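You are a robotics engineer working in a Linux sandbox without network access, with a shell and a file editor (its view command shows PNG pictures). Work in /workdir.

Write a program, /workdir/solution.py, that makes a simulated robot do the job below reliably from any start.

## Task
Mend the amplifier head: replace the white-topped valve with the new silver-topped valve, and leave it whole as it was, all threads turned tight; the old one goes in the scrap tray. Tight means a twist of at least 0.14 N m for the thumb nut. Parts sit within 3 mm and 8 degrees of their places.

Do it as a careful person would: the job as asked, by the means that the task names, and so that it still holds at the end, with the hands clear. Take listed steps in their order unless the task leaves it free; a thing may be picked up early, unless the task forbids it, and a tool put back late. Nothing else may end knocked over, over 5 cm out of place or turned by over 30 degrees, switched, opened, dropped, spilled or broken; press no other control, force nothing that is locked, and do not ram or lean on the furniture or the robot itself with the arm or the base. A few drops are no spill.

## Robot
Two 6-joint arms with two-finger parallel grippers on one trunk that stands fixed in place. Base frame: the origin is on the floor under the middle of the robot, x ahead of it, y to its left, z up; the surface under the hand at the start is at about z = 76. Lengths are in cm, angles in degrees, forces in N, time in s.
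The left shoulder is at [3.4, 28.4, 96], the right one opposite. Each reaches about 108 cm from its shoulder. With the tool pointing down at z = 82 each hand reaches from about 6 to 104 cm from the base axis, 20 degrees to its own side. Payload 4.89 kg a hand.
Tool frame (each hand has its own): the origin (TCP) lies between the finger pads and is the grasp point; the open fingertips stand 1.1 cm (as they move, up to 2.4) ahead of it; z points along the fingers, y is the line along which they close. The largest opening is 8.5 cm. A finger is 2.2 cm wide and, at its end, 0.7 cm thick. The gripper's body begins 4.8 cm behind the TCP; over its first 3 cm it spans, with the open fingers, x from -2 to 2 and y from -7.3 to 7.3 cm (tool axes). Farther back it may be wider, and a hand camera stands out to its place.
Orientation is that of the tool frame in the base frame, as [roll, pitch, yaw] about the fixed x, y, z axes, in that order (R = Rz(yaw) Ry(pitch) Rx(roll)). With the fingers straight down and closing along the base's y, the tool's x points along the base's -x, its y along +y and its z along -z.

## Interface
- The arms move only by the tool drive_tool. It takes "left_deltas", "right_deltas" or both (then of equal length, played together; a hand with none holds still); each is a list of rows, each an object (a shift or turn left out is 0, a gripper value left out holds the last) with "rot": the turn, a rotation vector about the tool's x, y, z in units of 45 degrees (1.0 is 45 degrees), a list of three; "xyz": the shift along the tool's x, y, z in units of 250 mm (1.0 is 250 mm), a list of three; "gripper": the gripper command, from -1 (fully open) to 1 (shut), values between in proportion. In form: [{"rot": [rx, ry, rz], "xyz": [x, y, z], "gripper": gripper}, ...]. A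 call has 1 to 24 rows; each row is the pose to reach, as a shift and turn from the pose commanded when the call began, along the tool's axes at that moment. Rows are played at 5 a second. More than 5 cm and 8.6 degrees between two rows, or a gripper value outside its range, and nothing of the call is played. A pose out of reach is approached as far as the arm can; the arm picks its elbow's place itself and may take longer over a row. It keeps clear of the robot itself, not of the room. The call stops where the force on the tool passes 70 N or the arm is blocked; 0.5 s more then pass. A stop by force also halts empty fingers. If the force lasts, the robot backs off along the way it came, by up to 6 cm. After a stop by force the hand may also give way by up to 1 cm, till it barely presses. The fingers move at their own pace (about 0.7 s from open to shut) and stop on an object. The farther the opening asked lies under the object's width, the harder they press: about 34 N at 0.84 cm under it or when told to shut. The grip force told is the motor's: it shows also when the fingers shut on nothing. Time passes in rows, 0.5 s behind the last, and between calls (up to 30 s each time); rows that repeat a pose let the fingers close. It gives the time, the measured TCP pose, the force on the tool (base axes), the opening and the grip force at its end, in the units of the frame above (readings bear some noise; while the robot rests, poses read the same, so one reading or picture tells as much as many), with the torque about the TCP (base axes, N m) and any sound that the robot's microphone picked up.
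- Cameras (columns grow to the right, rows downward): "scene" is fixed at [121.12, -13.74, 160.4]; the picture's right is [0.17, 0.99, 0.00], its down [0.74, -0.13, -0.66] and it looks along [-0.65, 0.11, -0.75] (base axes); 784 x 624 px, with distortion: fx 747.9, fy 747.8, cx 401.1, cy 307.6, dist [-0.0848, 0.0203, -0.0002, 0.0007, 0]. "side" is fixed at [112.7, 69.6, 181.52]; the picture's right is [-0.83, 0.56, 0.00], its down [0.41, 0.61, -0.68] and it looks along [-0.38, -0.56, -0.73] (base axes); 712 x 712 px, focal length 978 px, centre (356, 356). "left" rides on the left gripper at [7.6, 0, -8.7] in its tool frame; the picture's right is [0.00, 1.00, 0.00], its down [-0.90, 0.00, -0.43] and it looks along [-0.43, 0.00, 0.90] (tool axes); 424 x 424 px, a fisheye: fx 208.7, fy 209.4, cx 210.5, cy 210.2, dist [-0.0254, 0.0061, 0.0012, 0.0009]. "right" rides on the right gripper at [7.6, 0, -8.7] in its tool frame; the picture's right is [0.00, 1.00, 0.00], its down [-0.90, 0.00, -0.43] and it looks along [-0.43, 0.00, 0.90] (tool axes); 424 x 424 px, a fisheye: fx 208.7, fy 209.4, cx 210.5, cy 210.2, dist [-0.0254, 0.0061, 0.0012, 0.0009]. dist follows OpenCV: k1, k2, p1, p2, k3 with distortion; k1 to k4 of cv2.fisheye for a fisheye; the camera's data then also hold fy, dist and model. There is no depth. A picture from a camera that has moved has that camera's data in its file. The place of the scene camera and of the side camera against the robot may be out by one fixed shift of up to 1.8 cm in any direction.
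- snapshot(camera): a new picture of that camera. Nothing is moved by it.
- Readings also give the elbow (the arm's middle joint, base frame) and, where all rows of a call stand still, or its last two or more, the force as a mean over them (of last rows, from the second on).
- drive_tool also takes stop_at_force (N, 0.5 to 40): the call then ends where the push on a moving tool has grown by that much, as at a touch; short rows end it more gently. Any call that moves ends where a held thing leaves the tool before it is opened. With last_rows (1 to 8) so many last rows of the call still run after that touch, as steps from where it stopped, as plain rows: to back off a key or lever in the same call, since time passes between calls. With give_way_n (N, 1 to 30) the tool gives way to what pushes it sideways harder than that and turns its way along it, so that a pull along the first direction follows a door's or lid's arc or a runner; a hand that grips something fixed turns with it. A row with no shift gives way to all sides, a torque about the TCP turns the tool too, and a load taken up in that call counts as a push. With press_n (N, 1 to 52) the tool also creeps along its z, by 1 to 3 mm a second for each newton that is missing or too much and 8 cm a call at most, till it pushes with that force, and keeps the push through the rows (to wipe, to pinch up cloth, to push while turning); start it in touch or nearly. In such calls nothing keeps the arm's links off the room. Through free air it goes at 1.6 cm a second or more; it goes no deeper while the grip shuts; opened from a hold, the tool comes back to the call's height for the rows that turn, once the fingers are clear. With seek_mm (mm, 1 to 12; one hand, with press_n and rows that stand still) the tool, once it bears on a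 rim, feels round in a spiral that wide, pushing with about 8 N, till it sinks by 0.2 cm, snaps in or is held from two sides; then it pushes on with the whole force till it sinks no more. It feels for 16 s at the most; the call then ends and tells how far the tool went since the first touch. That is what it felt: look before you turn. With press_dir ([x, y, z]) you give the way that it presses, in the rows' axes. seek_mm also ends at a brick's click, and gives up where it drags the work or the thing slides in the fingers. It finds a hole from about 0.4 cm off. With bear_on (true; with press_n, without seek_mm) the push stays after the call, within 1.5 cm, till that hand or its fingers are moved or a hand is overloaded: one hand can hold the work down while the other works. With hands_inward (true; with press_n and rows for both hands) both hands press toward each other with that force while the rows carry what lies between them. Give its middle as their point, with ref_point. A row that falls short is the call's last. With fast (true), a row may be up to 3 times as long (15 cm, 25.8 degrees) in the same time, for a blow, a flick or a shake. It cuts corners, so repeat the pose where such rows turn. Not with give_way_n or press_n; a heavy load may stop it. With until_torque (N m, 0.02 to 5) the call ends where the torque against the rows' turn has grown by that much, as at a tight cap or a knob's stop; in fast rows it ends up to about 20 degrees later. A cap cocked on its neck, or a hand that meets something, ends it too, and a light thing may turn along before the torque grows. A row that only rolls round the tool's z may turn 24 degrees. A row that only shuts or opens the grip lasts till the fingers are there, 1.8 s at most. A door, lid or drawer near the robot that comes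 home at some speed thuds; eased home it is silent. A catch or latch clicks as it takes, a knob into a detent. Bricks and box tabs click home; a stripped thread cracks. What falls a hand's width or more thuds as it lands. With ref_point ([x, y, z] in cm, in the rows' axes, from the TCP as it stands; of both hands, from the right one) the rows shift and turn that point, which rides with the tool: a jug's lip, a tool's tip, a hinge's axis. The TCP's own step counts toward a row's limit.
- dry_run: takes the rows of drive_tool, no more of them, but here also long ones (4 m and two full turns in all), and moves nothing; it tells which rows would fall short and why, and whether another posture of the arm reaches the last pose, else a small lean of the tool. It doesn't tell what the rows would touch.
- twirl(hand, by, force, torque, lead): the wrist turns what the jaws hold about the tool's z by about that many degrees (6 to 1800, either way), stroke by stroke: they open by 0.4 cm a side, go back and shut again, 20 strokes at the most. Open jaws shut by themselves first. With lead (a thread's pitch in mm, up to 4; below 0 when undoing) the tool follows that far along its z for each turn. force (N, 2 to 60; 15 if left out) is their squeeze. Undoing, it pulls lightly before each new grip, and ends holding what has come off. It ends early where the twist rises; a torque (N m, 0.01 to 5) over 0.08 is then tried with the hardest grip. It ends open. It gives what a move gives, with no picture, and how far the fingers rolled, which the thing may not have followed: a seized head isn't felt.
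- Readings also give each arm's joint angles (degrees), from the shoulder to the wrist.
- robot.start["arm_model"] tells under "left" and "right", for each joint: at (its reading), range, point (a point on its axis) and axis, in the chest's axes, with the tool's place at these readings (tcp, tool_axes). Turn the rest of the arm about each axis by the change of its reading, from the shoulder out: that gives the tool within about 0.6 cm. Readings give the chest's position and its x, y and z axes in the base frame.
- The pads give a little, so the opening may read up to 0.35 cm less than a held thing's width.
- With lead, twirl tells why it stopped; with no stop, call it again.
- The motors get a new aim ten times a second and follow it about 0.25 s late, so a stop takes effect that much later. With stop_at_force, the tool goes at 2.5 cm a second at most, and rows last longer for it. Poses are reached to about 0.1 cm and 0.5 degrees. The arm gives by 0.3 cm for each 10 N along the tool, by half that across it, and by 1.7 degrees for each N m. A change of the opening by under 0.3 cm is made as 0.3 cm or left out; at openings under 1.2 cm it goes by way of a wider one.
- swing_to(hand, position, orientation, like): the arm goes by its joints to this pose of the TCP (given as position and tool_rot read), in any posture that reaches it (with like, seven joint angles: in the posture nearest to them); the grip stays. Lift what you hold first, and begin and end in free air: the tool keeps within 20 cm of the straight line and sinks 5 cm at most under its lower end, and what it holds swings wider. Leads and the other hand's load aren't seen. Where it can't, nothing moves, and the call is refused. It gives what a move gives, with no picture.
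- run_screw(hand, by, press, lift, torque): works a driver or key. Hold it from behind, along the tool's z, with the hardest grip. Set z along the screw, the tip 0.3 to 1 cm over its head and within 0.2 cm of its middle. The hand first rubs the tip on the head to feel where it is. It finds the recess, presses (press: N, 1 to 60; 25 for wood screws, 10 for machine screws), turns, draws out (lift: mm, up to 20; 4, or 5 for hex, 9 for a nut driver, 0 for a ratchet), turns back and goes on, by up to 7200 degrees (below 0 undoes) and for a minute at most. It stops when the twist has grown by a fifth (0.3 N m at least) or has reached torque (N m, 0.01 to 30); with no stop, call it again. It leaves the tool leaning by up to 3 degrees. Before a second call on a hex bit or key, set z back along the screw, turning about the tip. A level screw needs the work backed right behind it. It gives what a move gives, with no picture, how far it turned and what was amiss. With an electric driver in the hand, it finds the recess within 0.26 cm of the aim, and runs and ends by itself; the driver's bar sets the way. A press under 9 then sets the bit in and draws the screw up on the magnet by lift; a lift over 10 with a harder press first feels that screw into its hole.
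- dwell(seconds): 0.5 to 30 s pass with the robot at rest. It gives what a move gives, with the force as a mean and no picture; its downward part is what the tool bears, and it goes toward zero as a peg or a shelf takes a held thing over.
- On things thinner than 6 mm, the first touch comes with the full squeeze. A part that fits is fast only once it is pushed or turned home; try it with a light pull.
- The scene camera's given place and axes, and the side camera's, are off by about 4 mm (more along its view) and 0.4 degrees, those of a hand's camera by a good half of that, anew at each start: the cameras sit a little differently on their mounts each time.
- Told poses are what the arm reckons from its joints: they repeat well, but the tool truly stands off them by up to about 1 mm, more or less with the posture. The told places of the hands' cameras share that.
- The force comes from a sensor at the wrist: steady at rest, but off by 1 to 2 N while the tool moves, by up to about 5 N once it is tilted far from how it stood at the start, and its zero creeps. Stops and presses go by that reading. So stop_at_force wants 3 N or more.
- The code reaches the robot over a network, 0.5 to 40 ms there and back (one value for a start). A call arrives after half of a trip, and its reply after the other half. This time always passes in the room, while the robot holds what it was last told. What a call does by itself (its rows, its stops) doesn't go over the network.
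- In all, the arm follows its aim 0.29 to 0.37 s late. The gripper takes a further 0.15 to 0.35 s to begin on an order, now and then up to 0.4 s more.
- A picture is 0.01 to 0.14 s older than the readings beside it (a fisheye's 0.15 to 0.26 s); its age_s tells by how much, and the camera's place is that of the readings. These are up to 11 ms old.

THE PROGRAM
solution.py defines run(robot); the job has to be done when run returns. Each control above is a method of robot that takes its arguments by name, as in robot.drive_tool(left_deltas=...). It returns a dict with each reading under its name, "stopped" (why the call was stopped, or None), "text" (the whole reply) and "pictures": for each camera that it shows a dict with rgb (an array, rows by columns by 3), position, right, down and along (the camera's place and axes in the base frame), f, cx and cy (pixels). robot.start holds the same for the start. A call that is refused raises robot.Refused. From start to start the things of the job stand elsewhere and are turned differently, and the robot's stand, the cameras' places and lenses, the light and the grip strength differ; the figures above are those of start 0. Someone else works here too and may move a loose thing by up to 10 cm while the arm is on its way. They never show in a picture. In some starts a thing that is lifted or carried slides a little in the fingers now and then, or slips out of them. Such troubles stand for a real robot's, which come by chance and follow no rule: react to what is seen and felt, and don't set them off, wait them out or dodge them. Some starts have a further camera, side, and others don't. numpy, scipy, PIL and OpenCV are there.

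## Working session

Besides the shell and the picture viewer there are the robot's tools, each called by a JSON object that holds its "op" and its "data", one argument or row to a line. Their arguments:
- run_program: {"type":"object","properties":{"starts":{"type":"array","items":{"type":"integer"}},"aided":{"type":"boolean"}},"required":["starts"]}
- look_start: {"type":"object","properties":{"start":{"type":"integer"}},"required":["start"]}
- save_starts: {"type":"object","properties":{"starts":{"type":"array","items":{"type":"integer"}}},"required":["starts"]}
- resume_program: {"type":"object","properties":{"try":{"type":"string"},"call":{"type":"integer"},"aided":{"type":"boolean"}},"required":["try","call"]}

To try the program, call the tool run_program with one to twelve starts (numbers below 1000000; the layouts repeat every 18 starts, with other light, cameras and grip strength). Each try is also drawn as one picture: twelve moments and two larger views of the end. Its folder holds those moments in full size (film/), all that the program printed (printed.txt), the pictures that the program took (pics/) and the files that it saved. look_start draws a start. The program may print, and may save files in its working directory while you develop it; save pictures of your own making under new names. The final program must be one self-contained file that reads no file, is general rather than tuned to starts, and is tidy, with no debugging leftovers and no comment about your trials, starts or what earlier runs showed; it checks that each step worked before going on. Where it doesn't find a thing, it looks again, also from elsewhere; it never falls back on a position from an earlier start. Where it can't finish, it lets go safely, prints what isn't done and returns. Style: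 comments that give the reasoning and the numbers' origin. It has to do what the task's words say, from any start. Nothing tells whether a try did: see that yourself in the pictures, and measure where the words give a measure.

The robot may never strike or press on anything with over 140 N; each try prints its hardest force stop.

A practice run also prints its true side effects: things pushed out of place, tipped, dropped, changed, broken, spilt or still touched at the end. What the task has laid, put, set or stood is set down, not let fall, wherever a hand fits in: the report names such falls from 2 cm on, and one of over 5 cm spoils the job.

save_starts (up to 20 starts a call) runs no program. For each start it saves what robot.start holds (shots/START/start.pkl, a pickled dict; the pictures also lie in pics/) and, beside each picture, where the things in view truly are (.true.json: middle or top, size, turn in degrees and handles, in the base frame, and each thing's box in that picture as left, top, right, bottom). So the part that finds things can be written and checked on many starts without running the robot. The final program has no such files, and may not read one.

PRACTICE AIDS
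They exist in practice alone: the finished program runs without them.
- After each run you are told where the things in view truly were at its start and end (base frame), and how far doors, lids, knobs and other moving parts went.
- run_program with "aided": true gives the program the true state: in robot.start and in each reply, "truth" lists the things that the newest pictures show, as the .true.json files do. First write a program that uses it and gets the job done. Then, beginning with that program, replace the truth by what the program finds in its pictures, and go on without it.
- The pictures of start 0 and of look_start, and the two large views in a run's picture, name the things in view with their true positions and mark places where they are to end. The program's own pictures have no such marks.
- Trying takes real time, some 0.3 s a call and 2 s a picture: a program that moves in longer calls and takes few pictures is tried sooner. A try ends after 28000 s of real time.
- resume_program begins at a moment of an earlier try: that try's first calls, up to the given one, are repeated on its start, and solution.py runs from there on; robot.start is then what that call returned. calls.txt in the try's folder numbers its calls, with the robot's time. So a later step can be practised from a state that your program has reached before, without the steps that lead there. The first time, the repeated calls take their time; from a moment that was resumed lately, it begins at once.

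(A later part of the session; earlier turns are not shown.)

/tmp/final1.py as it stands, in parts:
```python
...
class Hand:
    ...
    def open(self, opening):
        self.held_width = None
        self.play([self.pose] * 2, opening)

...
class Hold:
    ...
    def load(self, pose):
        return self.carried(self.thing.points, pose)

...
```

```bash
cd /workdir && sed -n 900,1300p solution.py
```

```text
        hidden = self.screens(name, floor)
        return [guess for shape, sign in SIGNS[name].items()
                for guess in search(view, shape, sign.colour, hidden, at_height(view.position, floor), most)
                if guess.score > strictness * sign.least]

    def away_from_amp(self, place):
        """The yaw that puts the camera on the side of a place where the amp hides least."""
        x, y, _ = (place - self.amp.place) @ turn('z', self.amp.yaw)
        return self.amp.yaw + bearing([np.clip(x, -13, 13) - x, -y])

    # ---- at the start

    def survey(self):
        """Find the amp by its red deck and its nuts, learn each camera's error and map the bench."""
        nuts, views = self.find_nuts(), []
        for hand in self.hands:
            views += self.calibrate(hand, nuts)
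            nuts = hand.studs
        seats = [self.cage_seat(hand) for hand in self.hands]
        seat = replace(seats[0], place=(seats[0].place + seats[1].place) / 2, yaw=(seats[0].yaw + seats[1].yaw) / 2)
        self.things = {'chassis': Thing(CHASSIS, at_height(seat.place, TABLE), seat.yaw), 'cage': seat}
        for hand in self.hands:
            self.things[f'{hand.name} transformer'] = Thing(
                TRANSFORMERS[hand.name], seat.point([hand.side * 10.15, -1.3, 0]), seat.yaw)
            self.things[f'{hand.name} stud'] = Thing(STUD, at_height(hand.stud, DECK_TOP), seat.yaw)
            self.things[f'{hand.name} nut'] = Thing(NUT, hand.stud)
        for hand in self.hands[::-1]:
            for x, y, yaw in ((8, -12, -150), (26, 0, 0)):
                views.append(self.look_at(self.amp.point([x * hand.side, y, 0]), yaw * hand.side, hand=hand))
        self.map_bench(views)
        # The search for these begins beside the amp, at the places that were just looked over.
        self.last_seen = {'new valve': Thing(LYING_VALVE, self.amp.point([26, 0, 0])),
                          'tray': Thing(TRAY, self.amp.point([-26, 0, 0]))}

    def map_bench(self, views):
        """Each view votes on the cells that it sees steeply, the more so the steeper."""
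        votes = 0.0
        for view in views:
            slope = np.linalg.norm((self.bench.points - view.position)[..., :2], axis=-1) / (view.position[2] - TABLE)
            votes += evidence(view, self.bench, is_bench, self.things.values()) * (1.2 - slope).clip(0)
        self.bare = ndimage.binary_closing(votes > 0)
        edge = np.percentile((self.bench.points[self.bare] - self.amp.place) @ heading(self.amp.yaw + 90), 99) + 0.7
        self.beyond_edge = [replace(self.amp, shape=Shape([block(140.0, 50.0, 0.0, 0.0, y=edge + 25.0)]))]

    def find_nuts(self):
        for place in ((70, -8), (70, 20), (55, -30)):
            deck = find_deck(self.look_at(at_height(place, TABLE), height=TABLE + 32))
            for yaw, height in () if deck is None else ((0, 8), (-70, 6), (70, 6), (0, 12)):
                if nuts := find_nut_pair(self.look_at(deck, yaw, NUT_TOP + height, self.right), deck):
                    return nuts
        raise Trouble('the amplifier is not to be found')

    def calibrate(self, hand, nuts):
        """Look at the nuts from just over the hand's own, as the arm's error changes with its posture."""
        over = Pose(nuts[self.hands.index(hand)] + UP * 3.4)
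        views = [self.look_at(np.mean(nuts, axis=0), height=NUT_TOP + 8, hand=hand)]
        for turns in ((-135, -45, 45, 135), (90, 0, -90)):
            for turned in turns:
                hand.travel(hand.drawn_in(replace(over, yaw=hand.wrist(over)[0] + turned)), height=over.place[2])
                views.append(hand.look())
            if solved := solve_mount(views, nuts):
                hand.mount, hand.studs = solved
                return [view.mounted(hand.mount) for view in views]
        raise Trouble('the thumb nuts are not seen well enough')

    @staticmethod
    def cage_seat(hand):
        right, left = hand.studs
        return Thing(CAGE, at_height((right + left) / 2, DECK_TOP), bearing(left - right), seated=True)

    # ---- loose things

    def find(self, name):
        """Look for a loose thing where it last was, then all round the amp.

        At last a poorer fit will do where it was, as it may be leaning on something.
        """
        last = self.things.pop(name, None) or self.last_seen[name]
        ring = [self.amp.point([x, y, 0]) for x, y in ((0, 11), (0, -9), (20, 8), (-20, 8), (20, -12), (-20, -12),
                                                      (38, 0), (-36, 0), (0, -24))]
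        places = [last.place] + sorted(ring, key=lambda place: gap(place, last.place))
        for place, strictness in [(place, 1.0) for place in places] + [(last.place, 0.7)]:
            view = self.look_at(place, self.away_from_amp(place))
            floors = {TABLE} | {self.things[shelf].top for shelf in SHELVES if shelf in self.things}
            guesses = [guess for floor in floors for guess in self.spot(name, view, floor, strictness=strictness)
                       if abs(self.floor_under(guess.place) - floor) < 0.1
                       and (strictness == 1 or gap(guess.place, place) < 10)]
            guesses.sort(key=lambda guess: guess.score / SIGNS[name][guess.shape].least - gap(guess.place, place) / 40)
            while guesses:
                guess = guesses.pop()
                if thing := self.confirm(name, guess, strictness):
                    # Of the yaws that look alike, the one nearest to the last is the likeliest.
                    turned = wrap(thing.yaw - last.yaw, thing.shape.period or 360)
                    self.things[name] = replace(thing, yaw=last.yaw + turned)
                    return self.things[name]
                guesses = [other for other in guesses if gap(other.place, guess.place) > 3]
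        raise Trouble(f'the {name} is not to be found')

    def confirm(self, name, guess, strictness):
        """Look from two sides: only the right shape at the right height fits both views in one place."""
        signs, yaw = SIGNS[name], self.away_from_amp(guess.place)
        views = [self.look_at(guess.place, yaw + turned, max(TRAVEL_HEIGHT, guess.top + 11)) for turned in (-45, 45)]
        fits = [self.sight(name, views, Thing(shape, guess.place)) for shape in signs]
        fits = [thing for thing in fits if thing.score > strictness * signs[thing.shape].least]
        return max(fits, key=lambda thing: thing.score, default=None)

    def sight(self, name, views, guess):
        """The named thing as the views show it near a guess; with no score if it is the wrong valve."""
        thing = fit(views, guess, SIGNS[name][guess.shape].colour, self.screens(name, guess.place[2]), 6.0)
        if thing.shape is LYING_VALVE:
            thing = top_end_first(views, thing)
        if STANDING_VALVE in SIGNS[name]:
            if (np.mean([whiteness(view, thing) for view in views]) > WHITE) != (name == 'old valve'):
                return replace(thing, score=0.0)
        return thing


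# ------------------------------------------------------------------ taking things from here to there

LEANS = 0, 8, -8, 16, -16, 24, -24        # upright if it can be; a lean adds to the reach
CLUTTER = 3.0                             # the height of the tools and odds on the bench
SLANT = 45.0                              # half of the quarter turn that rights a thing


class Handling(Scene):
    """A goal is a function that gives, for a hold, the poses that would put its thing where it is wanted."""

    def __init__(self, robot):
        super().__init__(robot)
        self.misses = 0           # grips that have failed in a row

    # ---- planning

    def leeway(self, hold, pose, spare=0.3):
        """How clear of other things the open hand comes to a pose, up to 1 cm; -1 if it can't work there."""
        hand = hold.hand
        if not (hand.reaches(pose, spare) and hand.reaches(pose.back(2), spare)):
            return -1.0
        floor = hold.load(pose)[:, 2].min()
        centres, radii = hand.balls(pose, hold.opening)
        if (centres[:, 2] - radii).min() < floor + 0.1 or not hand.reaches(self.lifted(hold, pose), spare):
            return -1.0
        approach = np.arange(0, 7, 2)[:, None, None] * pose.axes[:, 2]
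        return min(1.0, clearance(centres - approach, radii, self.others(hold.name, floor)).min())

    def off_clutter(self, hold, pose, room):
        """Whether the open hand, on its way in to a pose, keeps over or beside all that is on the bench."""
        centres, radii = hold.hand.balls(pose, hold.opening)
        centres, radii = np.vstack([centres - back * pose.axes[:, 2] for back in (0, 1.5, 3)]), np.tile(radii, 3)
        return ((centres[:, 2] - radii > TABLE + CLUTTER) | (room[self.bench.index(centres)] > radii)).all()

    def lifted(self, hold, pose):
        """The pose at the least height to which hand and load can come down and still be clear."""
        centres, radii = hold.hand.balls(pose, hold.width)
        load = hold.load(pose)
        slide = min(1.5, np.ptp(load, axis=0).max() / 5)         # how far it may sink in the fingers
        load = np.vstack([load, load - UP * slide])
        centres, radii = np.vstack([centres, load]), np.r_[radii, np.zeros(len(load))]
        # From over the highest thing down to just over the clutter.
        rises = np.arange(STUD_TOP + 1.0, TABLE + CLUTTER + 0.5, -0.5) - (centres[:, 2] - radii).min()
        clear = clearance(centres + rises[:, None, None] * UP, radii, self.others(hold.name)) > 0.9
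        return pose.shifted(UP * rises[max(np.cumprod(clear).sum() - 1, 0)])

    def route(self, hold, start, goal, spare=0.0):
        """The poses from over start to over goal, straight or round the amp, whichever keeps the load lower."""
        hand, across = hold.hand, heading(self.amp.yaw + 90)
        best, least = None, np.inf
        for aside, toll in ((None, 0.0), (-8.5, 2.0), (8.5, 2.5)):
            corners = [pose.shifted(across * (aside - (foot_of(hold.load(pose)) - self.amp.place) @ across))
                       for pose in (start, goal) if aside is not None]
            stops = [start, *corners, goal]
            way = [start] + [pose for a, b in zip(stops, stops[1:]) for pose in hand.line(a, b, 1.5)]
            # Rise a step early and sink a step late, as the arm cuts corners; then smooth it to ramps.
            heights = ndimage.maximum_filter1d([self.lifted(hold, pose).place[2] for pose in way], 3)
            heights = (heights - 1.5 * np.abs(np.subtract.outer(range(len(way)), range(len(way))))).max(axis=1)
            way = [pose.at(height) for pose, height in zip(way, heights)]
            if heights.max() + toll < least and all(hand.reaches(pose, spare) for pose in way):
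                best, least = way, heights.max() + toll
        return best

    def holds(self, name, thing, leans, turns=None, spare=0.3):
        """The holds that can be had on a thing: by lean, then by hand, then the roomiest and least twisted.

        A shape's later grips are second choices.
        """
        turns = turns or range(0, 360, min(thing.shape.period or 45, 180))
        for lean, hand in itertools.product(leans, sorted(self.hands, key=lambda hand: gap(hand.base, thing.place))):
            rated = []
            for (rank, (x, z, width)), turned in itertools.product(enumerate(thing.shape.grips), turns):
                facing = thing if thing.shape.period else replace(thing, yaw=thing.yaw + turned)
                pads = Pose(facing.point([x, 0, z]), thing.yaw + turned, lean)
                pose = hand.unwound(pads.back(fingertip(width) - PAD))
                hold = Hold(hand, name, facing, pose, width)
                if (leeway := self.leeway(hold, pose, spare)) > spare / 2:
                    rated.append((0.2 * rank - leeway, abs(hand.wrist(pose)[3]), hold))
            yield from (hold for *_, hold in sorted(rated, key=lambda entry: entry[:2]))

    def plan(self, holds, goal):
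        """The first of the holds that leads to the goal, with the pose there; None if none does."""
        for hold in holds:
            ways = (way + [pose] for pose in goal(hold) if (way := self.route(hold, hold.pose, pose, 0.3)))
            for way in itertools.islice(ways, 4):
                if self.use(hold.hand).can_carry(hold.pose, way):
                    return hold, way[-1]
        return None

    def roomiest(self, hold, poses):
        """Those of the poses that the hand can work at, the roomiest and least turned first."""
        rated = sorted(((self.leeway(hold, pose), pose) for pose in poses),
                       key=lambda pair: (-pair[0], abs(pair[1].yaw - hold.pose.yaw)))
        return [pose for leeway, pose in rated if leeway > 0.15]

    def in_place_of(self, hold, target):
        """The poses that make the held thing lie like a target: the same way round, unless it is round."""
        if hold.thing.shape is not target.shape:
            return []
        if target.shape.period:
            turns = [target.yaw - hold.thing.yaw]
        else:
            turns = target.yaw - hold.pose.yaw + np.arange(0, 360, 45)
        return self.roomiest(hold, [hold.onto(target.place, turned) for turned in turns])

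    def on_bench(self, near, tipped=0.0, suits=lambda thing: True, cramped=False):
        """The goal of a free spot near a place; between the amp and the bench's edge only if room is short."""
        margin, forward, within = (1.0, 14.0, 40.0) if cramped else (2.0, 4.0, 20.0)

        def goal(hold):
            room = self.room(hold.name)
            spots = self.bench.points[::3, ::3][room[::3, ::3] > margin + 1.0]
            spots = spots[(spots - self.amp.place) @ heading(self.amp.yaw + 90) < forward]
            # A thing that is stood up has to stay in reach of an upright hand.
            spots = [spot for spot in spots if gap(spot, near) < within
                     and not (tipped and hold.hand.overreach(Pose(at_height(spot, TRAVEL_HEIGHT))) > 0)]
            for spot in sorted(spots, key=lambda spot: gap(spot, near)):
                for turned in sorted(range(-180, 180, 30), key=abs):
                    pose = hold.onto(spot, turned, tipped)
                    if (room[self.bench.index(hold.load(pose))].min() > margin
                            and self.leeway(hold, pose, 1.0) >= margin / 2 - 0.1
                            and self.off_clutter(hold, pose, room) and suits(hold.at(pose).thing)):
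                        yield pose
        return goal

    # ---- doing

    def sighted(self, hold):
        """The hold, set right by a last look from just short of its thing, which may have been moved."""
        thing = hold.thing
        sign = SIGNS[hold.name][LOOKS_LIKE.get(thing.shape, thing.shape)]
        seen = fit([hold.hand.look()], thing, sign.colour, self.screens(hold.name, thing.place[2]), 1.5)
        twist = wrap(seen.yaw - thing.yaw, min(thing.shape.period, 180)) if thing.shape.period else 0.0
        if seen.score > 0.85 * sign.least and gap(seen.place, thing.place) < 1.2 and abs(twist) < 15:
            place = seen.place + turn('z', twist) @ (hold.pose.place - thing.place)
            return hold.at(Pose(place, hold.pose.yaw + twist, hold.pose.lean))
        # From some sides a nut only mirrors the amp. It will do that it has just been found anew.
        if sign.colour is is_brass and self.misses > 1:
            return hold
        raise Lost(f'the {hold.name} is not where it was')

    def take(self, hold):
        """Grip a thing. Returns the hold that was really had."""
        hand, seated = self.use(hold.hand), hold.thing.seated
        self.misses += 1
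        # Leaning back, the camera would see a loose thing too much from its side.
        hover = replace(hold.pose, lean=hold.pose.lean if seated else max(hold.pose.lean, 0.0)).back(6)
        while clearance(*hand.balls(hover, WIDE_OPEN), self.others(hold.name)) < 0.5:
            hover = hover.back(1)
        hand.travel(hand.drawn_in(hover))
        if not seated:
            hold = self.sighted(hold)
        hand.move(hand.drawn_in(hold.pose.back(5)), hold.opening)
        hand.open(hold.opening)
        hand.true_up()
        try:
            # A touch in the last half centimetre only means that it lies on a tray's floor or the like.
            if hand.feel(hold.pose, force=6.0, step=0.4) and np.linalg.norm(hand.place - hold.pose.place) > 0.5:
                raise Lost('the fingers met something on their way down')
            hand.grasp(hold.width)
        except Lost:
            hand.release(hold.opening)
            raise
        self.misses = 0
        return hold

    def carry(self, hold, goal):
        """Take the held thing to just over a goal, no higher than needed: if it slips, it then falls least."""
        hand = hold.hand
        self.things.pop(hold.name, None)
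        way = self.route(hold, hand.pose, goal)
        if way is None:
            raise Lost(f'there is no way to carry the {hold.name} by this grip')
        rise = way[0].place[2] - hand.pose.place[2]
        try:
            hand.move(hand.pose.toward(way[0], 1.5 / max(rise, 1.5)), step=0.4)       # slowly out of its seat
            hand.move(way[0])
            hand.glide(way[1:])
        finally:
            self.last_seen[hold.name] = hold.at(hand.pose).thing

    def set_down(self, hold, pose, choosy=True):
        """Lower the held thing till it rests, at about a pose, and let go."""
        hand = hold.hand
        hand.move(pose.at(min(hand.pose.place[2], pose.place[2] + 3.5)))
        if not hand.feel(pose.shifted(-UP * 3.0), force=3.5):     # it may have been gripped lower than was meant
            raise Trouble(f'there is nothing to set the {hold.name} on')
        if choosy and hand.place[2] > pose.place[2] + 1.8:   # more than a slide in the fingers: the spot is taken
            self.bare &= self.bench.cover([hold.load(pose)]) == 0
            return self.set_aside(hold)
        hand.release(hold.opening)
        if pose.lean == hold.pose.lean:              # one that was tipped has to be looked at anew
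            self.things[hold.name] = hold.at(pose).thing

    def shift(self, hold, pose):
        self.carry(hold, pose)
        self.set_down(hold, pose)

    def set_aside(self, hold):
        """Put a thing that will not go in back on the bench, for a new grip."""
        goals = (self.on_bench(hold.thing.place, cramped=cramped) for cramped in (False, True))
        pose = next((pose for goal in goals for pose in goal(hold) if self.route(hold, hold.hand.pose, pose)), None)
        if pose is None:
            raise Trouble(f'there is no room for the {hold.name}')
        self.carry(hold, pose)
        self.set_down(hold, pose, choosy=False)

    def forget(self, name):
        """A thing is not where it was thought to be: free the hand, and look for it when it is next wanted."""
        if name in self.things:
            self.last_seen[name] = self.things.pop(name)
        for hand in self.hands:
            hand.let_go()

    def bring(self, name, goal, put, leans=LEANS, prepare=lambda: None):
        """Take a thing to a goal, where put(hold, pose) does the rest. Begin anew whenever it is lost."""
        for _ in range(24):
            try:
                if name not in self.things:
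                    self.find(name)
                prepare()
                thing = self.things[name]
                if self.misses > 1:
                    self.nudge(name)
                elif move := self.plan(self.holds(name, thing, leans), goal):
                    hold = self.take(move[0])
                    self.carry(hold, move[1])
                    return put(hold, move[1])
                else:
                    self.rearrange(name, goal, leans)
            except Again as trouble:
                if isinstance(trouble, Lost):
                    self.forget(name)
        raise Trouble(f'the {name} could not be put in its place')

    def rearrange(self, name, goal, leans):
        """No hold leads to the goal: right the thing, or lay it where the next hold can be had."""
        thing, room = self.things[name], self.room(name)
        heads = thing.shape.heads

        def handy(laid):
            holds = self.holds(name, laid, [SLANT] if heads else leans, heads, spare=1.5)
            return any(self.off_clutter(hold, hold.pose, room) and (heads or goal(hold)) for hold in holds)

        for cramped in (False, True):
            righted = self.on_bench(thing.place, tipped=-2 * SLANT, cramped=cramped)
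            handier = self.on_bench(thing.place, suits=handy, cramped=cramped)
            move = (heads and self.plan(self.holds(name, thing, [SLANT], heads), righted)
                    or self.plan(self.holds(name, thing, (*LEANS, SLANT)), handier))
            if move:
                return self.shift(self.take(move[0]), move[1])
        return self.slide_holder_from(name) or self.lift_cage_from(name) or self.nudge(name)

    def lift_cage_from(self, name):
        """If a thing has rolled up to the cage where that waits on the bench, put the cage farther off."""
        thing, cage = self.things[name], self.things.get('cage')
        if name == 'cage' or cage is None or cage.seated or cage.distance(thing.points).min() > 4.0:
            return False
        farther = self.on_bench(cage.place, suits=lambda moved: moved.distance(thing.points).min() > 7.0, cramped=True)
        self.bring('cage', farther, self.set_down)
        self.forget(name)
        return True

    def slide_holder_from(self, name):
        """If no finger fits between a thing and the holder, slide the holder a little away."""
        thing, holder = self.things[name], self.things.get('holder')
        if holder is None or holder.distance(thing.points).min() > 2.0:
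            return False
        aside = heading(thing.yaw + 90)
        shift = 2.0 * aside * np.sign((holder.place - thing.place) @ aside)
        holds = [hold for hold in self.holds('holder', holder, [0])
                 if self.leeway(hold, hold.pose.shifted(shift)) > 0.15]
        if not holds:
            return False
        hold = self.take(holds[0])
        hold.hand.feel(hold.pose.shifted(shift), force=8.0)
        self.things['holder'] = hold.at(hold.hand.pose).thing
        hold.hand.release(hold.opening)
        self.forget(name)
        return True

    def nudge(self, name):
        """Push a thing that cannot be gripped as it lies out into the open, where it comes to rest flat."""
        thing, room, others = self.things[name], self.room(name), self.others(name)
```

```bash
cd /workdir && sed -n 1300,1627p solution.py
```

```text
        thing, room, others = self.things[name], self.room(name), self.others(name)
        hand = self.use(self.nearer_hand(thing.place))
        arm = hand.wrist(Pose(thing.place))[0]
        size = np.ptp(thing.points, axis=0)
        pushes = []
        ways = map(heading, thing.yaw + np.arange(0, 360, 45))
        for way, share, lean in itertools.product(ways, (0.45, 0.7), (0, 20, -20)):
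            behind = thing.place + way * ((thing.points - thing.place) @ way).min() + UP * share * size[2]
            yaw = arm + wrap(bearing(way) + 90 - arm, 180)               # a finger's flat side ahead
            touch, push = Pose(behind, yaw, lean).back(fingertip(0)), (1.0 + 0.6 * size.max()) * way
            start, end = touch.shifted(-3.0 * way), touch.shifted(push)
            if all(hand.reaches(pose) and clearance(*hand.balls(pose, 0.0), others) > 0.3
                   for pose in hand.line(start, end, 1.0)):
                space = room[self.bench.index(thing.points + push)].clip(0, 5)
                pushes.append((space.min() + space.mean() - share - abs(lean) / 40, start, end))
        if thing.seated or not pushes:
            raise Trouble(f'the {name} lies where the fingers do not fit')
        _, start, end = max(pushes, key=lambda rated: rated[0])
        hand.travel(start.at(max(TRAVEL_HEIGHT, thing.top + 5.0)), 0.0)
        if not hand.feel(start, step=0.5):
            hand.feel(end, force=6.0, step=0.5)
            hand.move(hand.pose.toward(start, 0.2))
        self.misses = 0
        self.forget(name)


# ------------------------------------------------------------------------------------------ job

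NUT_GRIP = 2.55           # the TCP over a gripped nut's foot
LEAD_IN = 0.57            # a loose nut sinks so far onto its stud before the thread takes it
ON_TIPS = 0.7             # the cage's lid meets the studs' tips about 1.3 cm over its seat
TIGHT = 0.22              # N m; half as much again as the task's 0.14
HOME = 29.0               # N; the task's firmest push fits take 30
LAYING_LEAN = 60.0        # the most that the hand can lean and stay clear of the bench


class Job(Handling):

    def __init__(self, robot):
        super().__init__(robot)
        self.nut_height = {}      # by hand: how the tight nut and the seated cage felt at first
        self.cage_height = {}
        self.socket_end = None    # the end of the amp (-1 or 1) whose valve is to be swapped

    def feel_height(self, hand, z, opening, yaw=0.0):
        """Rest the fingertips, one each side of the hand's stud, on what is near height z; returns the TCP's height."""
        pose = hand.unwound(Pose(at_height(hand.stud, z + fingertip(opening)), yaw))
        self.use(hand).travel(pose.shifted(UP * 2.0), opening, height=self.low_road(hand, pose))
        hand.open(opening)
        if not hand.feel(pose.shifted(-UP * 0.8), step=0.15):
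            return -np.inf
        hand.press(4)
        return hand.place[2]

    @staticmethod
    def low_road(hand, pose):
        """The height for the way to a pose: no need to go up if the hand is over it already."""
        return TRAVEL_HEIGHT if gap(hand.pose.place, pose.place) > 1 else pose.place[2] + 2.0

    # ---- the nuts

    def find(self, name):
        """A nut that is found over a stud has fallen onto it: feel how far."""
        thing = super().find(name)
        for hand in self.nut_height:
            if thing.shape is NUT and gap(thing.place, hand.stud) < 0.7:
                high = self.feel_height(hand, NUT_TOP + LEAD_IN, 1.3) - self.nut_height[hand]
                if high > -np.inf:
                    thing = self.things[name] = Thing(NUT, hand.stud + UP * high, seated=True)
        return thing

    def spin(self, hand, strokes, way):
        """Run a loose nut along its thread in long light strokes; way is 1 to undo and -1 to do up.

        The light grip slips before it could strain the thread. It ends early where the nut resists.
        """
        arm = hand.wrist(hand.pose)[0]
        for _ in range(strokes):
            start = Pose(at_height(hand.stud, hand.pose.place[2]), arm - 150 * way)
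            hand.open(3.2)
            hand.move(replace(start, yaw=hand.pose.yaw))
            hand.follow(hand.line(hand.pose, start, 1.0, roll_step=22))
            hand.play([start] * 2, 2 * NUT_RADIUS - 0.3)
            end = replace(start, yaw=arm + 150 * way).shifted(UP * way * THREAD_PITCH_MM / 10 * 300 / 360)
            stopped = hand.follow(hand.line(start, end, 1.0, roll_step=22), until_torque=0.08)
            if stopped and 'left the tool' not in stopped:       # so light a grip can pass for none
                break

    def grip_nut_at(self, hand, foot):
        """Bring the open fingers round the nut on the hand's stud, whose foot is at this height."""
        pose = Pose(at_height(hand.stud, foot + NUT_GRIP), hand.pose.yaw)
        hand.open(3.6)
        hand.move(pose.shifted(UP * 0.5))
        hand.true_up()
        hand.move(pose)

    def nut_off(self, hand):
        self.nut_height[hand] = self.feel_height(hand, NUT_TOP, 1.3)
        if self.nut_height[hand] == -np.inf:
            raise Trouble(f'the {hand.name} nut is not felt where it was seen')
        hand.move(hand.pose.shifted(UP * 1.0))
        self.grip_nut_at(hand, CAGE_TOP)
        hand.twirl(-120)
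        self.spin(hand, 6, 1)             # five turns of the six that it takes; twirl feels the end
        self.take_nut_off(hand)

    def take_nut_off(self, hand):
        """Undo the nut between the fingers and lay it on the transformer beside it, a short way from its stud."""
        if not any('come off' in hand.twirl(-900)[0] for _ in range(4)):
            raise Trouble(f'the {hand.name} nut does not come off')
        name, transformer = f'{hand.name} nut', self.things[f'{hand.name} transformer']
        shelf = Thing(NUT, at_height(transformer.place, transformer.top), self.amp.yaw)

        def goal(hold):
            return self.in_place_of(hold, shelf)

        hold = Hold(hand, name, Thing(NUT, hand.place - UP * NUT_GRIP), replace(hand.pose, lean=0.0), 2 * NUT_RADIUS)
        try:
            hand.grasp(hold.width)
            if not (move := self.plan([hold], goal)):
                raise Trouble(f'there is no way to put the {name} down')
            self.shift(*move)
        except Lost:
            self.forget(name)
            self.bring(name, goal, self.set_down, [0])

    def nut_on(self, hand):
        on_tip = Thing(NUT, at_height(hand.stud, STUD_TOP))
        self.bring(f'{hand.name} nut', lambda hold: self.in_place_of(hold, on_tip) if hold.hand is hand else [],
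                   self.screw_down, [0])

    def screw_down(self, hold, on_tip):
        hand = hold.hand
        hand.true_up()
        hand.feel(on_tip.shifted(-UP * 1.2), step=0.15)
        if hand.place[2] > on_tip.place[2] - LEAD_IN + 0.2:
            hand.press(6, seek_mm=4)
        if hand.place[2] < on_tip.place[2] - LEAD_IN - 0.4:      # it has dropped right down to the cage
            self.set_aside(replace(hold, thing=replace(hold.thing, shape=NUT_UPSIDE_DOWN)))
            raise Again('the nut is upside down, and the thread does not take it')
        self.grip_nut_at(hand, STUD_TOP - LEAD_IN)
        hand.twirl(280, torque=TIGHT)
        if hand.width < hold.width:
            raise Lost('the nut has not stayed on its stud')
        self.spin(hand, 5, -1)
        # It is tight when a fresh stroke meets the torque at once, and straight when it is as low as it was.
        tries = (hand.twirl(900, torque=TIGHT) for _ in range(6))
        tight = any('torque' in why and rolled < 30 for why, rolled in tries)
        hand.open(3.6)
        hand.move(hand.pose.shifted(UP * 2.5))
        high = self.feel_height(hand, NUT_TOP, 1.3) - self.nut_height[hand]
        hand.move(hand.pose.shifted(UP * 1.0))
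        if high == -np.inf:
            raise Lost('the nut has not stayed on its stud')
        if not tight or high > 0.15:
            self.grip_nut_at(hand, CAGE_TOP + high)
            self.take_nut_off(hand)
            raise Again('the nut did not run down its thread')
        self.things[hold.name] = Thing(NUT, hand.stud)

    # ---- the cage

    def feel_cage(self, hand):
        return self.feel_height(hand, CAGE_TOP, 3.0, self.amp.yaw)

    def cage_off(self):
        for hand in self.hands:
            self.cage_height[hand] = self.feel_cage(hand)
        self.things['old valve'], self.things['kept valve'] = (self.socket(self.right, end) for end in (-1, 1))
        self.park_cage()

    def park_cage(self):
        behind = self.amp.point([0, -11, 0])
        roomy = self.plan(self.holds('cage', self.things['cage'], LEANS), self.on_bench(behind))
        self.bring('cage', self.on_bench(behind, cramped=not roomy), self.set_down)

    def cage_on(self):
        self.bring('cage', lambda hold: self.in_place_of(hold, self.cage_seat(hold.hand)), self.seat_cage,
                   prepare=self.keep_valves_home)

    def seat_cage(self, hold, seat):
        hand = hold.hand
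        if not hand.feel(seat.shifted(UP * 3.0), step=0.5):
            hand.true_up()
            hand.feel(seat.shifted(-UP * 2.0), step=0.15)
            if hand.place[2] > seat.place[2] + ON_TIPS:
                hand.press(10, seek_mm=5)
        if hand.place[2] > seat.place[2] + ON_TIPS:
            self.set_aside(hold)
            raise Again('the cage does not go down over the valves and the studs')
        hand.release(hold.opening)
        self.things['cage'] = self.cage_seat(hand)
        if not any(all([self.cage_is_down(other) for other in self.hands]) for _ in range(3)):
            raise Lost('the cage does not sit down')
        if self.valve_popped():
            raise Lost('a valve has come loose under the cage')

    def cage_is_down(self, hand):
        """Whether the cage is down at this hand's stud. If it rides on the stud's shoulder, rub it about."""
        high = self.feel_cage(hand) - self.cage_height[hand]
        if 0.1 < high < ON_TIPS:
            star = [hand.pose.shifted(0.3 * heading(155 * k)) for k in range(7) for _ in range(3)]
            hand.press(5, star + [hand.pose] * 3)
        return abs(high) <= 0.1

    # ---- the swap

    def socket(self, hand, end):
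        """A valve seated at one end of the amp, as a hand reckons it."""
        seat = self.cage_seat(hand)
        foot = at_height(seat.point([end * SOCKET_OFFSET, 0, 0]), VALVE_TOP - VALVE_LENGTH)
        return replace(seat, shape=STANDING_VALVE, place=foot)

    def find_white_top(self):
        hand = self.nearer_hand(self.amp.place)
        for yaw in (0, 30, -30):
            view = self.look_at(self.amp.place, yaw, TRAVEL_HEIGHT)
            white = {end: whiteness(view, self.socket(hand, end)) for end in (-1, 1)}
            if max(white.values()) > 2 * min(white.values()):
                return max(white, key=white.get)
        raise Trouble('neither valve shows a white top')

    def old_valve_out(self):
        self.socket_end = self.find_white_top()
        hand = self.nearer_hand(self.find('tray').place)
        self.things['old valve'] = self.socket(hand, self.socket_end)
        self.things['kept valve'] = self.socket(hand, -self.socket_end)
        # Taken with the hand leaning back, it lies nearly flat once the hand leans forward.
        self.bring('old valve', self.into_tray, self.lay_in_tray, sorted(LEANS))

    def into_tray(self, hold):
        tipped = LAYING_LEAN - hold.pose.lean if hold.thing.shape is STANDING_VALVE else 0.0
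        spot = at_height(self.things['tray'].place, TRAY_FLOOR)
        return self.roomiest(hold, [hold.onto(spot, turned, tipped) for turned in range(0, 360, 15)])

    def lay_in_tray(self, hold, pose):
        tray = self.things['tray']
        seen = fit([hold.hand.look()], tray, is_yellow, self.screens('tray', TABLE), 12.0)
        if seen.score > 0.8 * SIGNS['tray'][TRAY].least and gap(seen.place, tray.place) > 2.0:      # it has been moved
            self.things['tray'] = seen
            pose = next(iter(self.into_tray(hold)), pose)
            self.carry(hold, pose)
        self.set_down(hold, pose)
        self.things.pop('old valve', None)
        view = self.look_at(self.things['tray'].place)
        if filled_area(view, self.things['tray']) < 8.0:     # a valve covers 20 cm2, but its glass mirrors the tray
            raise Lost('the old valve is not in the tray')

    def socket_of(self, name, hand):
        return self.socket(hand, self.socket_end if name == 'new valve' else -self.socket_end)

    def valve_in(self, name):
        self.bring(name, lambda hold: self.in_place_of(hold, self.socket_of(name, hold.hand)), self.push_home)

    def push_home(self, hold, seat):
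        hand = hold.hand
        hand.move(seat.shifted(UP * 3.0))
        hand.true_up()
        snaps = hand.heard.count('snap')
        hand.feel(seat.shifted(-UP * 0.8), step=0.15)
        for _ in range(2):
            if hand.place[2] > seat.place[2] + 0.5:  # its pins are on the socket's rim
                hand.press(10, seek_mm=5)
            hand.press(HOME, [hand.pose] * 10)
            if hand.heard.count('snap') > snaps:
                break
        else:
            self.set_aside(hold)
            raise Again('the valve does not snap in')
        hand.move(hand.pose.shifted(UP * 0.05))
        hand.release(hold.opening)
        self.things[hold.name] = self.socket_of(hold.name, hand)

    def valve_popped(self):
        """A valve pops as it leaves its seat, and snaps as it goes home."""
        return sum(hand.heard.count('pop') - hand.heard.count('snap') for hand in self.hands) > 0

    def keep_valves_home(self):
        """A knock has loosened a valve, but which? Press on each with the shut fingertips."""
        if not self.valve_popped():
            return
        if self.things['cage'].place[2] > TABLE + 1.0:
            self.park_cage()
        hand = self.nearer_hand(self.amp.place)
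        for name in ('new valve', 'kept valve'):
            top = Pose(at_height(self.socket_of(name, hand).place, VALVE_TOP + fingertip(0)))
            self.use(hand).travel(top.shifted(UP * 2.5), 0.0)
            if hand.feel(top.shifted(-UP * 0.6)):
                hand.press(HOME, [hand.pose] * 10)
                hand.move(top.shifted(UP * 2.5))
            else:
                self.forget(name)
                self.valve_in(name)
        self.right.heard = self.left.heard = ''

    # ---- all of it

    def steps(self):
        return [('find the amplifier', self.survey),
                ('find the new valve', lambda: self.find('new valve')),
                ('undo the left nut', lambda: self.nut_off(self.left)),
                ('undo the right nut', lambda: self.nut_off(self.right)),
                ('take the cage off', self.cage_off),
                ('put the old valve in the scrap tray', self.old_valve_out),
                ('push the new valve home', lambda: self.valve_in('new valve')),
                ('put the cage on', self.cage_on),
                ('tighten the left nut', lambda: self.nut_on(self.left)),
                ('tighten the right nut', lambda: self.nut_on(self.right))]

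    def stand_back(self):
        """Clear the hands. One that cannot set its load down stays where it is rather than drop it."""
        for hand in self.hands:
            with contextlib.suppress(Trouble, hand.robot.Refused):
                hand.let_go()
                hand.travel(hand.rest)


def run(robot):
    job = Job(robot)
    steps = job.steps()
    try:
        while steps:
            steps[0][1]()
            del steps[0]
        print('Done: the new valve is home, the old one is in the tray, and both nuts are tight.')
    except (Trouble, robot.Refused) as trouble:
        print(f'Stopped because {trouble}. Not done: {"; ".join(words for words, _ in steps)}.')
    job.stand_back()
```

```bash
cd /workdir && python3 -c "
from PIL import Image, ImageDraw
import json
names=['144_left','150_right','154_right','159_right','162_right','167_right','171_right','176_right']
W=Image.new('RGB',(424*4,424*2))
for i,n in enumerate(names):
    im=Image.open(f'runs/058_start123/pics/{n}.png').convert('RGB'); ImageDraw.Draw(im).text((5,5),n)
    W.paste(im,((i%4)*424,(i//4)*424))
    print(n, json.load(open(f'runs/058_start123/pics/{n}.json'))['position'])
W.save('/tmp/s123.png')
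"; ls dev src; cat dev/build.sh
```

```text
144_left [80.43, 5.86, 110.76]
150_right [95.18, -20.55, 103.96]
154_right [95.53, -11.44, 103.98]
159_right [88.46, -6.69, 110.81]
162_right [95.31, -20.16, 104.0]
167_right [95.68, -11.04, 103.99]
171_right [96.93, -25.34, 103.96]
176_right [97.32, -16.4, 104.01]
dev:
build.sh
c1.png
c2.png
cam.py
crop.py
e1.py
e2.py
e3.py
e4.py
e5.py
e6.py
e7.py
e8.py
e9.py
lg
lib0.py
ls.py
m1.png
m2.png
maps.py
mont.py
mounts.pkl
nutdata.py
off.py
pre.py
sheet.py
short.sh
sub.py
vt.py
x1.py
x2.py
x3.py
x4.py
x5.py
x6.py
x7.py

src:
dbg.py
p1_head.py
p2_vision.py
p3_hand.py
p4_scene.py
p5_handling.py
p6_job.py
#!/bin/bash
# build.sh dev|final
cd /workdir
if [ "$1" = final ]; then cat src/p[1-6]*.py | grep -v '#dbg' > solution.py; else cat src/p[1-6]*.py src/dbg.py $2 > solution.py; fi
python3 -m py_compile solution.py && wc -l solution.py
```

View /tmp/s123.png

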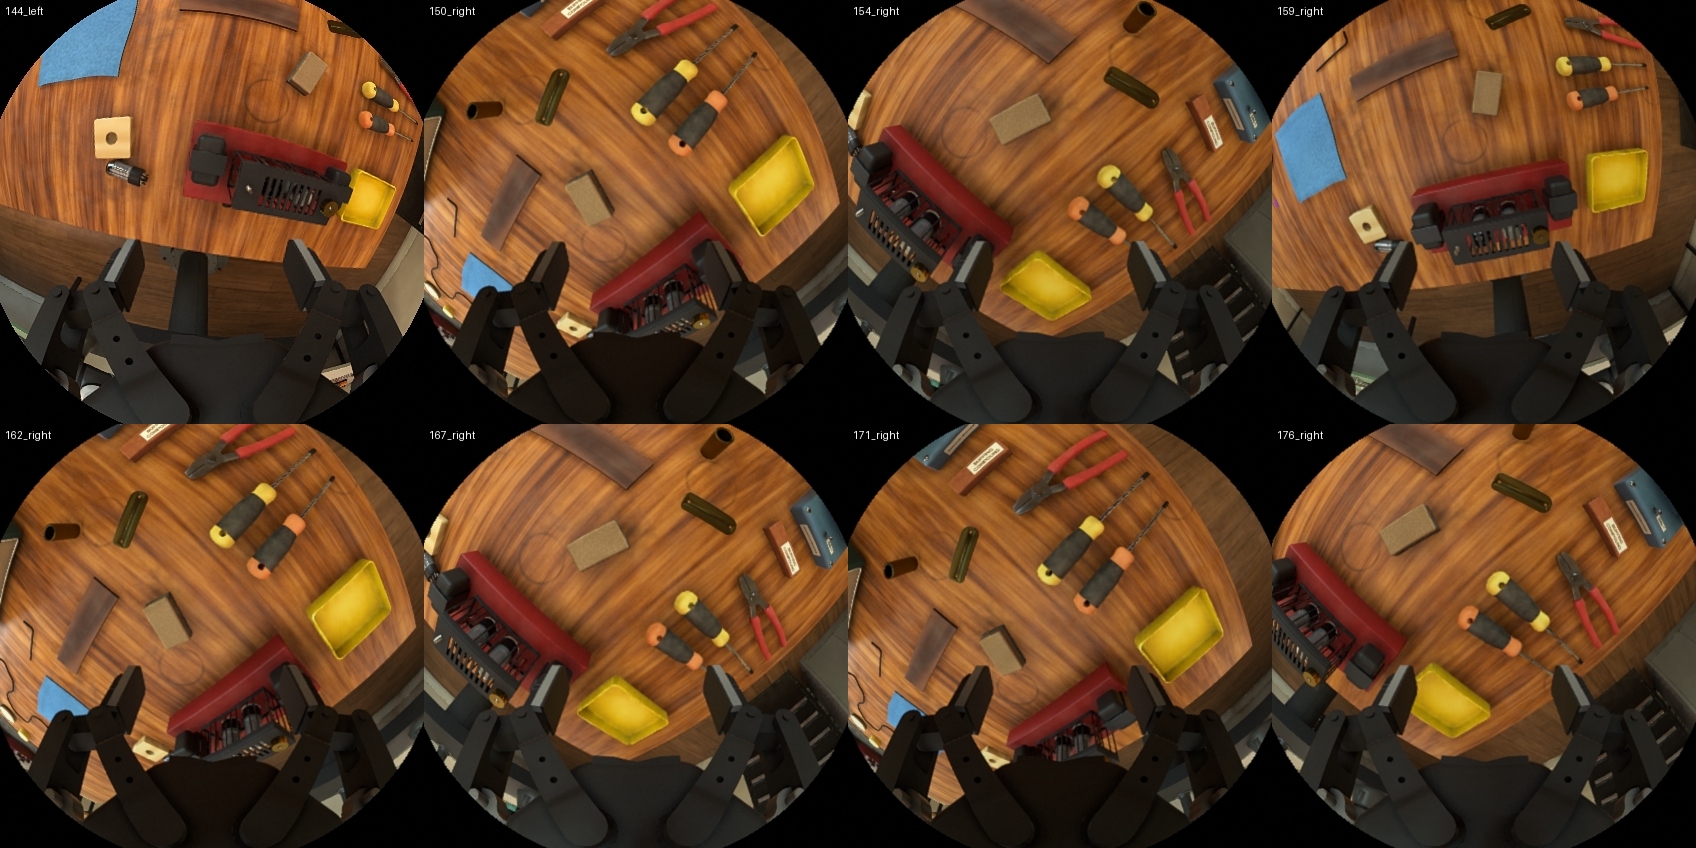

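```bash
cd /workdir && cat > solution.py <<'EOF'
def run(robot):
    print(robot.start['text'][:1500])
    print([t for t in robot.start.get('truth', []) if 'nut' in str(t)])
    for k in range(6):
        for cam in ('scene', 'side'):
            r = robot.snapshot(camera=cam)
        print(r['time_s'], [t for t in r.get('truth', []) if 'nut' in str(t)])
        robot.dwell(seconds=0.5)
EOF
cat src/dbg.py; grep -n "#dbg" src/p*.py | head -40
```

```text
import time, traceback, pickle
np.set_printoptions(precision=2, suppress=True, linewidth=250, legacy='1.25')
_D = {'t': 0.0, 'n': 0, 'truth': [], 'log': None}
def _f(x):
    if isinstance(x, (float, np.floating)): return f'{x:.2f}'
    if isinstance(x, (list, tuple)): return '(' + ' '.join(_f(y) for y in x) + ')'
    if isinstance(x, dict): return ' '.join(f'{k}={_f(v)}' for k, v in x.items())
    return str(x)
def dbg(*a, mark='*'):
    if _D['log'] is None: _D['log'] = open('log.txt', 'w')
    _D['log'].write(f"{mark}{_D['n']} [{_D['t']:.0f}] " + ' '.join(_f(x) for x in a) + '\n'); _D['log'].flush()
def dbg_start(robot):
    _D['robot'] = robot; _D['t0'] = time.time()
    for name in ('drive_tool', 'snapshot', 'twirl', 'dwell', 'dry_run'):
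        def wrapped(_g=getattr(robot, name), _name=name, **kw):
            r = _g(**kw); _D['n'] += 1
            _D['t'] = r.get('time_s', _D['t'])
            if _name == 'dry_run': _D['dry'] = r['text'][:200]
            if _name == 'snapshot':
                _D['truth'] = r.get('truth', []); dbg('snap', kw['camera'], mark=' ')
            return r
        setattr(robot, name, wrapped)
def dbg_call(h, poses, opening, options):
    r = h.reply
    extra = {k: v for k, v in r.items() if k not in ('text', 'truth', 'pictures', 'time_s', 'stopped') and not k.startswith(('left_', 'right_', 'chest')) and 'allow a turn' not in k}
    goal = '' if poses is None else f'{len(poses)}x {poses[-1].place} {poses[-1].yaw:.0f} {poses[-1].lean:.0f} err {h.place - poses[-1].place}'
    dbg(h.name[0], goal or h.place, f'o={opening} w={h.width} gf={r[h.name + "_grasp_force"]} f={r[h.name + "_contact_force"]} m={r[h.name + "_moment"][2]}', {k: v for k, v in options.items() if k != 'press_dir'}, extra, r['stopped'] or '', mark='!' if extra.get('heard') or (r['stopped'] and 'stop_at_force' not in options) or poses is None else ' ')
def dbg_truth(name, thing, hand=None):
    if 'truth' not in _D['robot'].start: return
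    if hand is not None: hand.robot.snapshot(camera=hand.name)
    key = _key(name)
    t = [t for t in _D['truth'] if t['name'].startswith(key)]
    if hand is None and t: t = [min(t, key=lambda t: gap(t['centre'], thing.place))]
    dbg('  truth', name, thing.place, thing.yaw, [(np.array(x['centre']), x['yaw'], x['tilt']) for x in t])
def dbg_fail(): dbg(traceback.format_exc()[-1200:])
def dbg_end(job):
    dbg('END real', time.time() - _D['t0'])
def dbg_held(hold, tag):
    h = hold.hand
    if 'truth' not in _D['robot'].start: return
    _D['robot'].snapshot(camera=h.name)
    p = hold.load(h.pose); mid = (p.min(axis=0) + p.max(axis=0)) / 2
    t = [t for t in _D['truth'] if 'centre' in t and gap(t['centre'], mid) < 12 and t['name'].startswith(_key(hold.name))]
    if not t: return dbg('   held', tag, 'none', mark='+')
    t = min(t, key=lambda t: np.linalg.norm(np.array(t['centre']) - mid))
    dbg('   held', tag, t['name'][:8], (np.array(t['centre']) - mid), f"w={h.width} yaw {t['yaw']:.0f} tilt {t['tilt']} hand {h.pose.yaw:.0f} {h.pose.lean:.0f}", mark='+')
def _key(name): return {'new valve': 'silver', 'old valve': 'white', 'cage': 'valve cage', 'tray': 'scrap tray', 'holder': 'valve holder'}.get(name, 'thumb nut')
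def dbg_shape(t): return ([k for k, v in globals().items() if v is t.shape] + ['T' + k for k, v in TRANSFORMERS.items() if v is t.shape])[0]
def dbg_map(s):
    im = np.dstack([s.bare * 200] * 3).astype(np.uint8)
    im[..., 2] = np.maximum(im[..., 2], s.bench.cover([p for t in s.things.values() for p in t.parts()]) * 255)
    cv2.imwrite('map.png', cv2.resize(im[::-1, ::-1], None, fx=2, fy=2, interpolation=cv2.INTER_NEAREST))
    pickle.dump({'bare': s.bare, 'things': {k: (dbg_shape(t), t.place, t.yaw) for k, t in s.things.items()}, 'hands': [(h.mount, h.studs) for h in s.hands]}, open('state.pkl', 'wb'))
def dbg_lost(h):
    dbg('LOST', h.name, h.place, h.width)
    if 'truth' not in _D['robot'].start: return
    _D['robot'].dwell(seconds=2); _D['robot'].snapshot(camera='scene')
    dbg('  all', [(t['name'][:8], np.array(t['centre']), t['yaw'], t['tilt']) for t in _D['truth'] if t['name'].startswith(('silver', 'white', 'valve c', 'thumb'))])
src/p3_hand.py:155:        dbg_call(self, poses, opening, options) #dbg
src/p3_hand.py:162:            dbg_lost(self) #dbg
src/p3_hand.py:250:        dbg_call(self, None, None, dict(options, by=by)) #dbg
src/p4_scene.py:128:        dbg('edge', edge); dbg_map(self) #dbg
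src/p4_scene.py:148:                dbg('mount', hand.name, hand.mount, hand.studs) #dbg
src/p4_scene.py:174:            dbg('find', name, [(dbg_shape(g), g.place, g.yaw, g.score) for g in guesses]) #dbg
src/p4_scene.py:182:                    dbg_truth(name, thing) #dbg
src/p4_scene.py:192:        dbg('confirm', [(dbg_shape(f), f.place, f.yaw, f.score) for f in fits]) #dbg
src/p4_scene.py:202:            dbg('  whiteness', [whiteness(view, thing) for view in views]) #dbg
src/p5_handling.py:90:                dbg('dry run says no', hold.name, hold.hand.name, hold.pose.place, hold.pose.yaw, hold.pose.lean, way[-1].place, way[-1].yaw, way[-1].lean, _D['dry']) #dbg
src/p5_handling.py:137:        dbg('take', hold.name, thing.place, thing.yaw, '->', seen.place, seen.yaw, seen.score, hold.hand.name, hold.pose.yaw, hold.pose.lean); dbg_truth(hold.name, seen) #dbg
src/p5_handling.py:168:        dbg_held(hold, 'grasp') #dbg
src/p5_handling.py:179:        dbg('carry', hold.name, hand.name, hand.pose.place, '->', goal.place, goal.yaw, goal.lean, 'lowest max', max(hold.load(p)[:, 2].min() for p in way), len(way)) #dbg
src/p5_handling.py:187:        dbg_held(hold, 'carried') #dbg
src/p5_handling.py:195:        dbg('set down', hand.place - pose.place) #dbg
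src/p5_handling.py:240:                dbg('again', name, trouble) #dbg
src/p5_handling.py:311:        dbg('nudge', name, start.place, end.place) #dbg
src/p6_job.py:44:                dbg('nut on stud', high) #dbg
src/p6_job.py:76:        dbg('nut felt', self.nut_height[hand]) #dbg
src/p6_job.py:102:            dbg('again', name) #dbg
src/p6_job.py:115:        dbg('nut touch', hand.place - on_tip.place) #dbg
src/p6_job.py:118:            dbg('nut seek', hand.place - on_tip.place) #dbg
src/p6_job.py:133:        dbg('nut done', tight, high) #dbg
src/p6_job.py:151:        dbg('cage felt', list(self.cage_height.values())) #dbg
src/p6_job.py:169:            dbg('cage touch', hand.place - seat.place) #dbg
src/p6_job.py:172:                dbg('cage seek', hand.place - seat.place) #dbg
src/p6_job.py:178:        dbg_truth('cage', self.things['cage'], hand) #dbg
src/p6_job.py:187:        dbg('cage end', hand.name, high) #dbg
src/p6_job.py:191:            dbg('rubbed', hand.place[2] - self.cage_height[hand]) #dbg
src/p6_job.py:207:            dbg('white', white) #dbg
src/p6_job.py:228:        dbg('tray from the hand', tray.place, seen.place, seen.yaw, seen.score) #dbg
src/p6_job.py:236:        dbg_truth('old valve', tray) #dbg
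src/p6_job.py:252:        dbg('valve touch', hand.place - seat.place) #dbg
src/p6_job.py:256:                dbg('valve seek', hand.place - seat.place) #dbg
src/p6_job.py:258:            dbg('valve pushed', hand.place - seat.place, hand.heard.strip()) #dbg
src/p6_job.py:267:        dbg_truth('new valve', self.things[hold.name], hand) #dbg
src/p6_job.py:285:                dbg('valve pressed', name, hand.place - top.place, hand.heard.strip()) #dbg
src/p6_job.py:315:    dbg_start(robot) #dbg
src/p6_job.py:320:            dbg('STEP', steps[0][0]) #dbg
src/p6_job.py:325:        dbg_fail() #dbg
```

{"op": "resume_program", "data": {
  "try": "058_start123",
  "call": 109,
  "aided": true
}}

```text
start 123: the program crashed; ended at 240 s after 2 calls; force stops 0; side effects: va nut0 on the floor; picture: runs/059_start123/film.png
truly, at the start (base frame, cm): valve cage middle [73.5, -5.0, 85.0], turned -90.0 degrees; silver-topped valve middle [73.5, -2.8, 84.2], turned -90.0 degrees; silver-topped valve middle [68.9, 18.4, 77.5], turned 158.0 degrees; thumb nut middle [73.5, 0.4, 89.5], turned -90.0 degrees; thumb nut middle [73.5, -10.4, 89.5], turned -90.0 degrees; white-topped valve middle [73.5, -7.2, 84.2], turned -90.0 degrees; scrap top [73.4, -30.2, 76.4], turned -91.0 degrees; valve holder middle [74.7, 21.6, 77.0], turned -83.0 degrees; scrap tray middle [73.4, -30.2, 77.4], turned -91.0 degrees; amp head middle [72.8, -5.0, 83.1], turned -90.0 degrees
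truly, at the end (base frame, cm): valve cage middle [73.5, -5.0, 85.0], turned -90.0 degrees; silver-topped valve middle [73.5, -2.8, 84.2], turned -90.0 degrees; silver-topped valve middle [68.9, 18.4, 77.5], turned 158.0 degrees; thumb nut middle [43.6, 12.7, 62.0], turned -39.0 degrees; thumb nut middle [73.5, -10.4, 89.5], turned -90.0 degrees; white-topped valve middle [73.5, -7.2, 84.2], turned -90.0 degrees; scrap top [73.4, -30.2, 76.4], turned -91.0 degrees; amp head middle [72.8, -5.0, 83.1], turned -90.0 degrees; valve holder middle [74.7, 21.6, 77.0], turned -83.0 degrees; sanding block middle [92.0, -8.0, 77.3], turned -20.0 degrees; rosewood blank middle [102.0, 5.0, 76.3], turned -87.0 degrees; scrap tray middle [73.4, -30.2, 77.4], turned -91.0 degrees; buffing cloth middle [95.3, 32.8, 76.3], its own corners [[84.6, 42.4, 76.3], [85.4, 22.7, 76.3], [105.3, 23.5, 76.3], [104.5, 43.2, 76.3]], 100% lying open; brass control plate middle [106.0, -15.0, 76.1], turned -70.0 degrees; cross screwdriver middle [90.0, -31.0, 77.5], turned -82.0 degrees; brass slide middle [113.0, -8.0, 79.0], turned -90.0 degrees
time_s: 240.1
left_position: [74.54, 4.37, 92.6]
left_tool_rot: [179.9, 0.0, -83.8]
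left_contact_force: [-0.9, 0.6, -0.4]
left_moment: [-0.09, -0.14, 0.02]
left_width: 0.0
left_grasp_force: 28.6
left_joint angles: [18.9, 43.3, 0.0, 61.6, 104.9, 89.9, 115.1]
left_elbow: [33.41, 31.91, 126.91]
right_position: [48.01, -44.95, 109.99]
right_tool_rot: [179.8, 0.1, -179.9]
right_contact_force: [-0.2, -0.2, 0.3]
right_moment: [0.04, -0.05, 0.0]
right_width: 8.53
right_grasp_force: 0.1
right_joint angles: [-22.7, -12.5, 0.0, 107.3, 94.9, 89.8, -22.7]
right_elbow: [-2.17, -37.81, 137.51]
left joints allow a turn about the tool's z of: [290.0, -60.0]
chest position: [0.01, -0.01, 96.0]
chest axes: [[1.0, 0.0, 0.0], [0.0, 1.0, 0.0001], [0.0, -0.0001, 1.0]]
heard: thud
stopped in row 6 (left hand): the held thing left the tool; the commanded pose is now the measured one
[{'name': 'thumb nut', 'centre': [45.8, 11.8, 68.1], 'size': [2.2, 2.2, 1.1], 'yaw': -6.0, 'tilt': 88, 'foot_top_z': [66.6, 69.7]}, {'name': 'thumb nut', 'centre': [73.5, -10.4, 89.5], 'size': [2.2, 2.2, 1.1], 'yaw': -90.0, 'tilt': 0, 'foot_top_z': [89.0, 90.1]}]
Traceback (most recent call last):
  File "solution.py", line 7, in run
    print(r['time_s'], [t for t in r.get('truth', []) if 'nut' in str(t)])
          ~^^^^^^^^^^
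KeyError: 'time_s'
```

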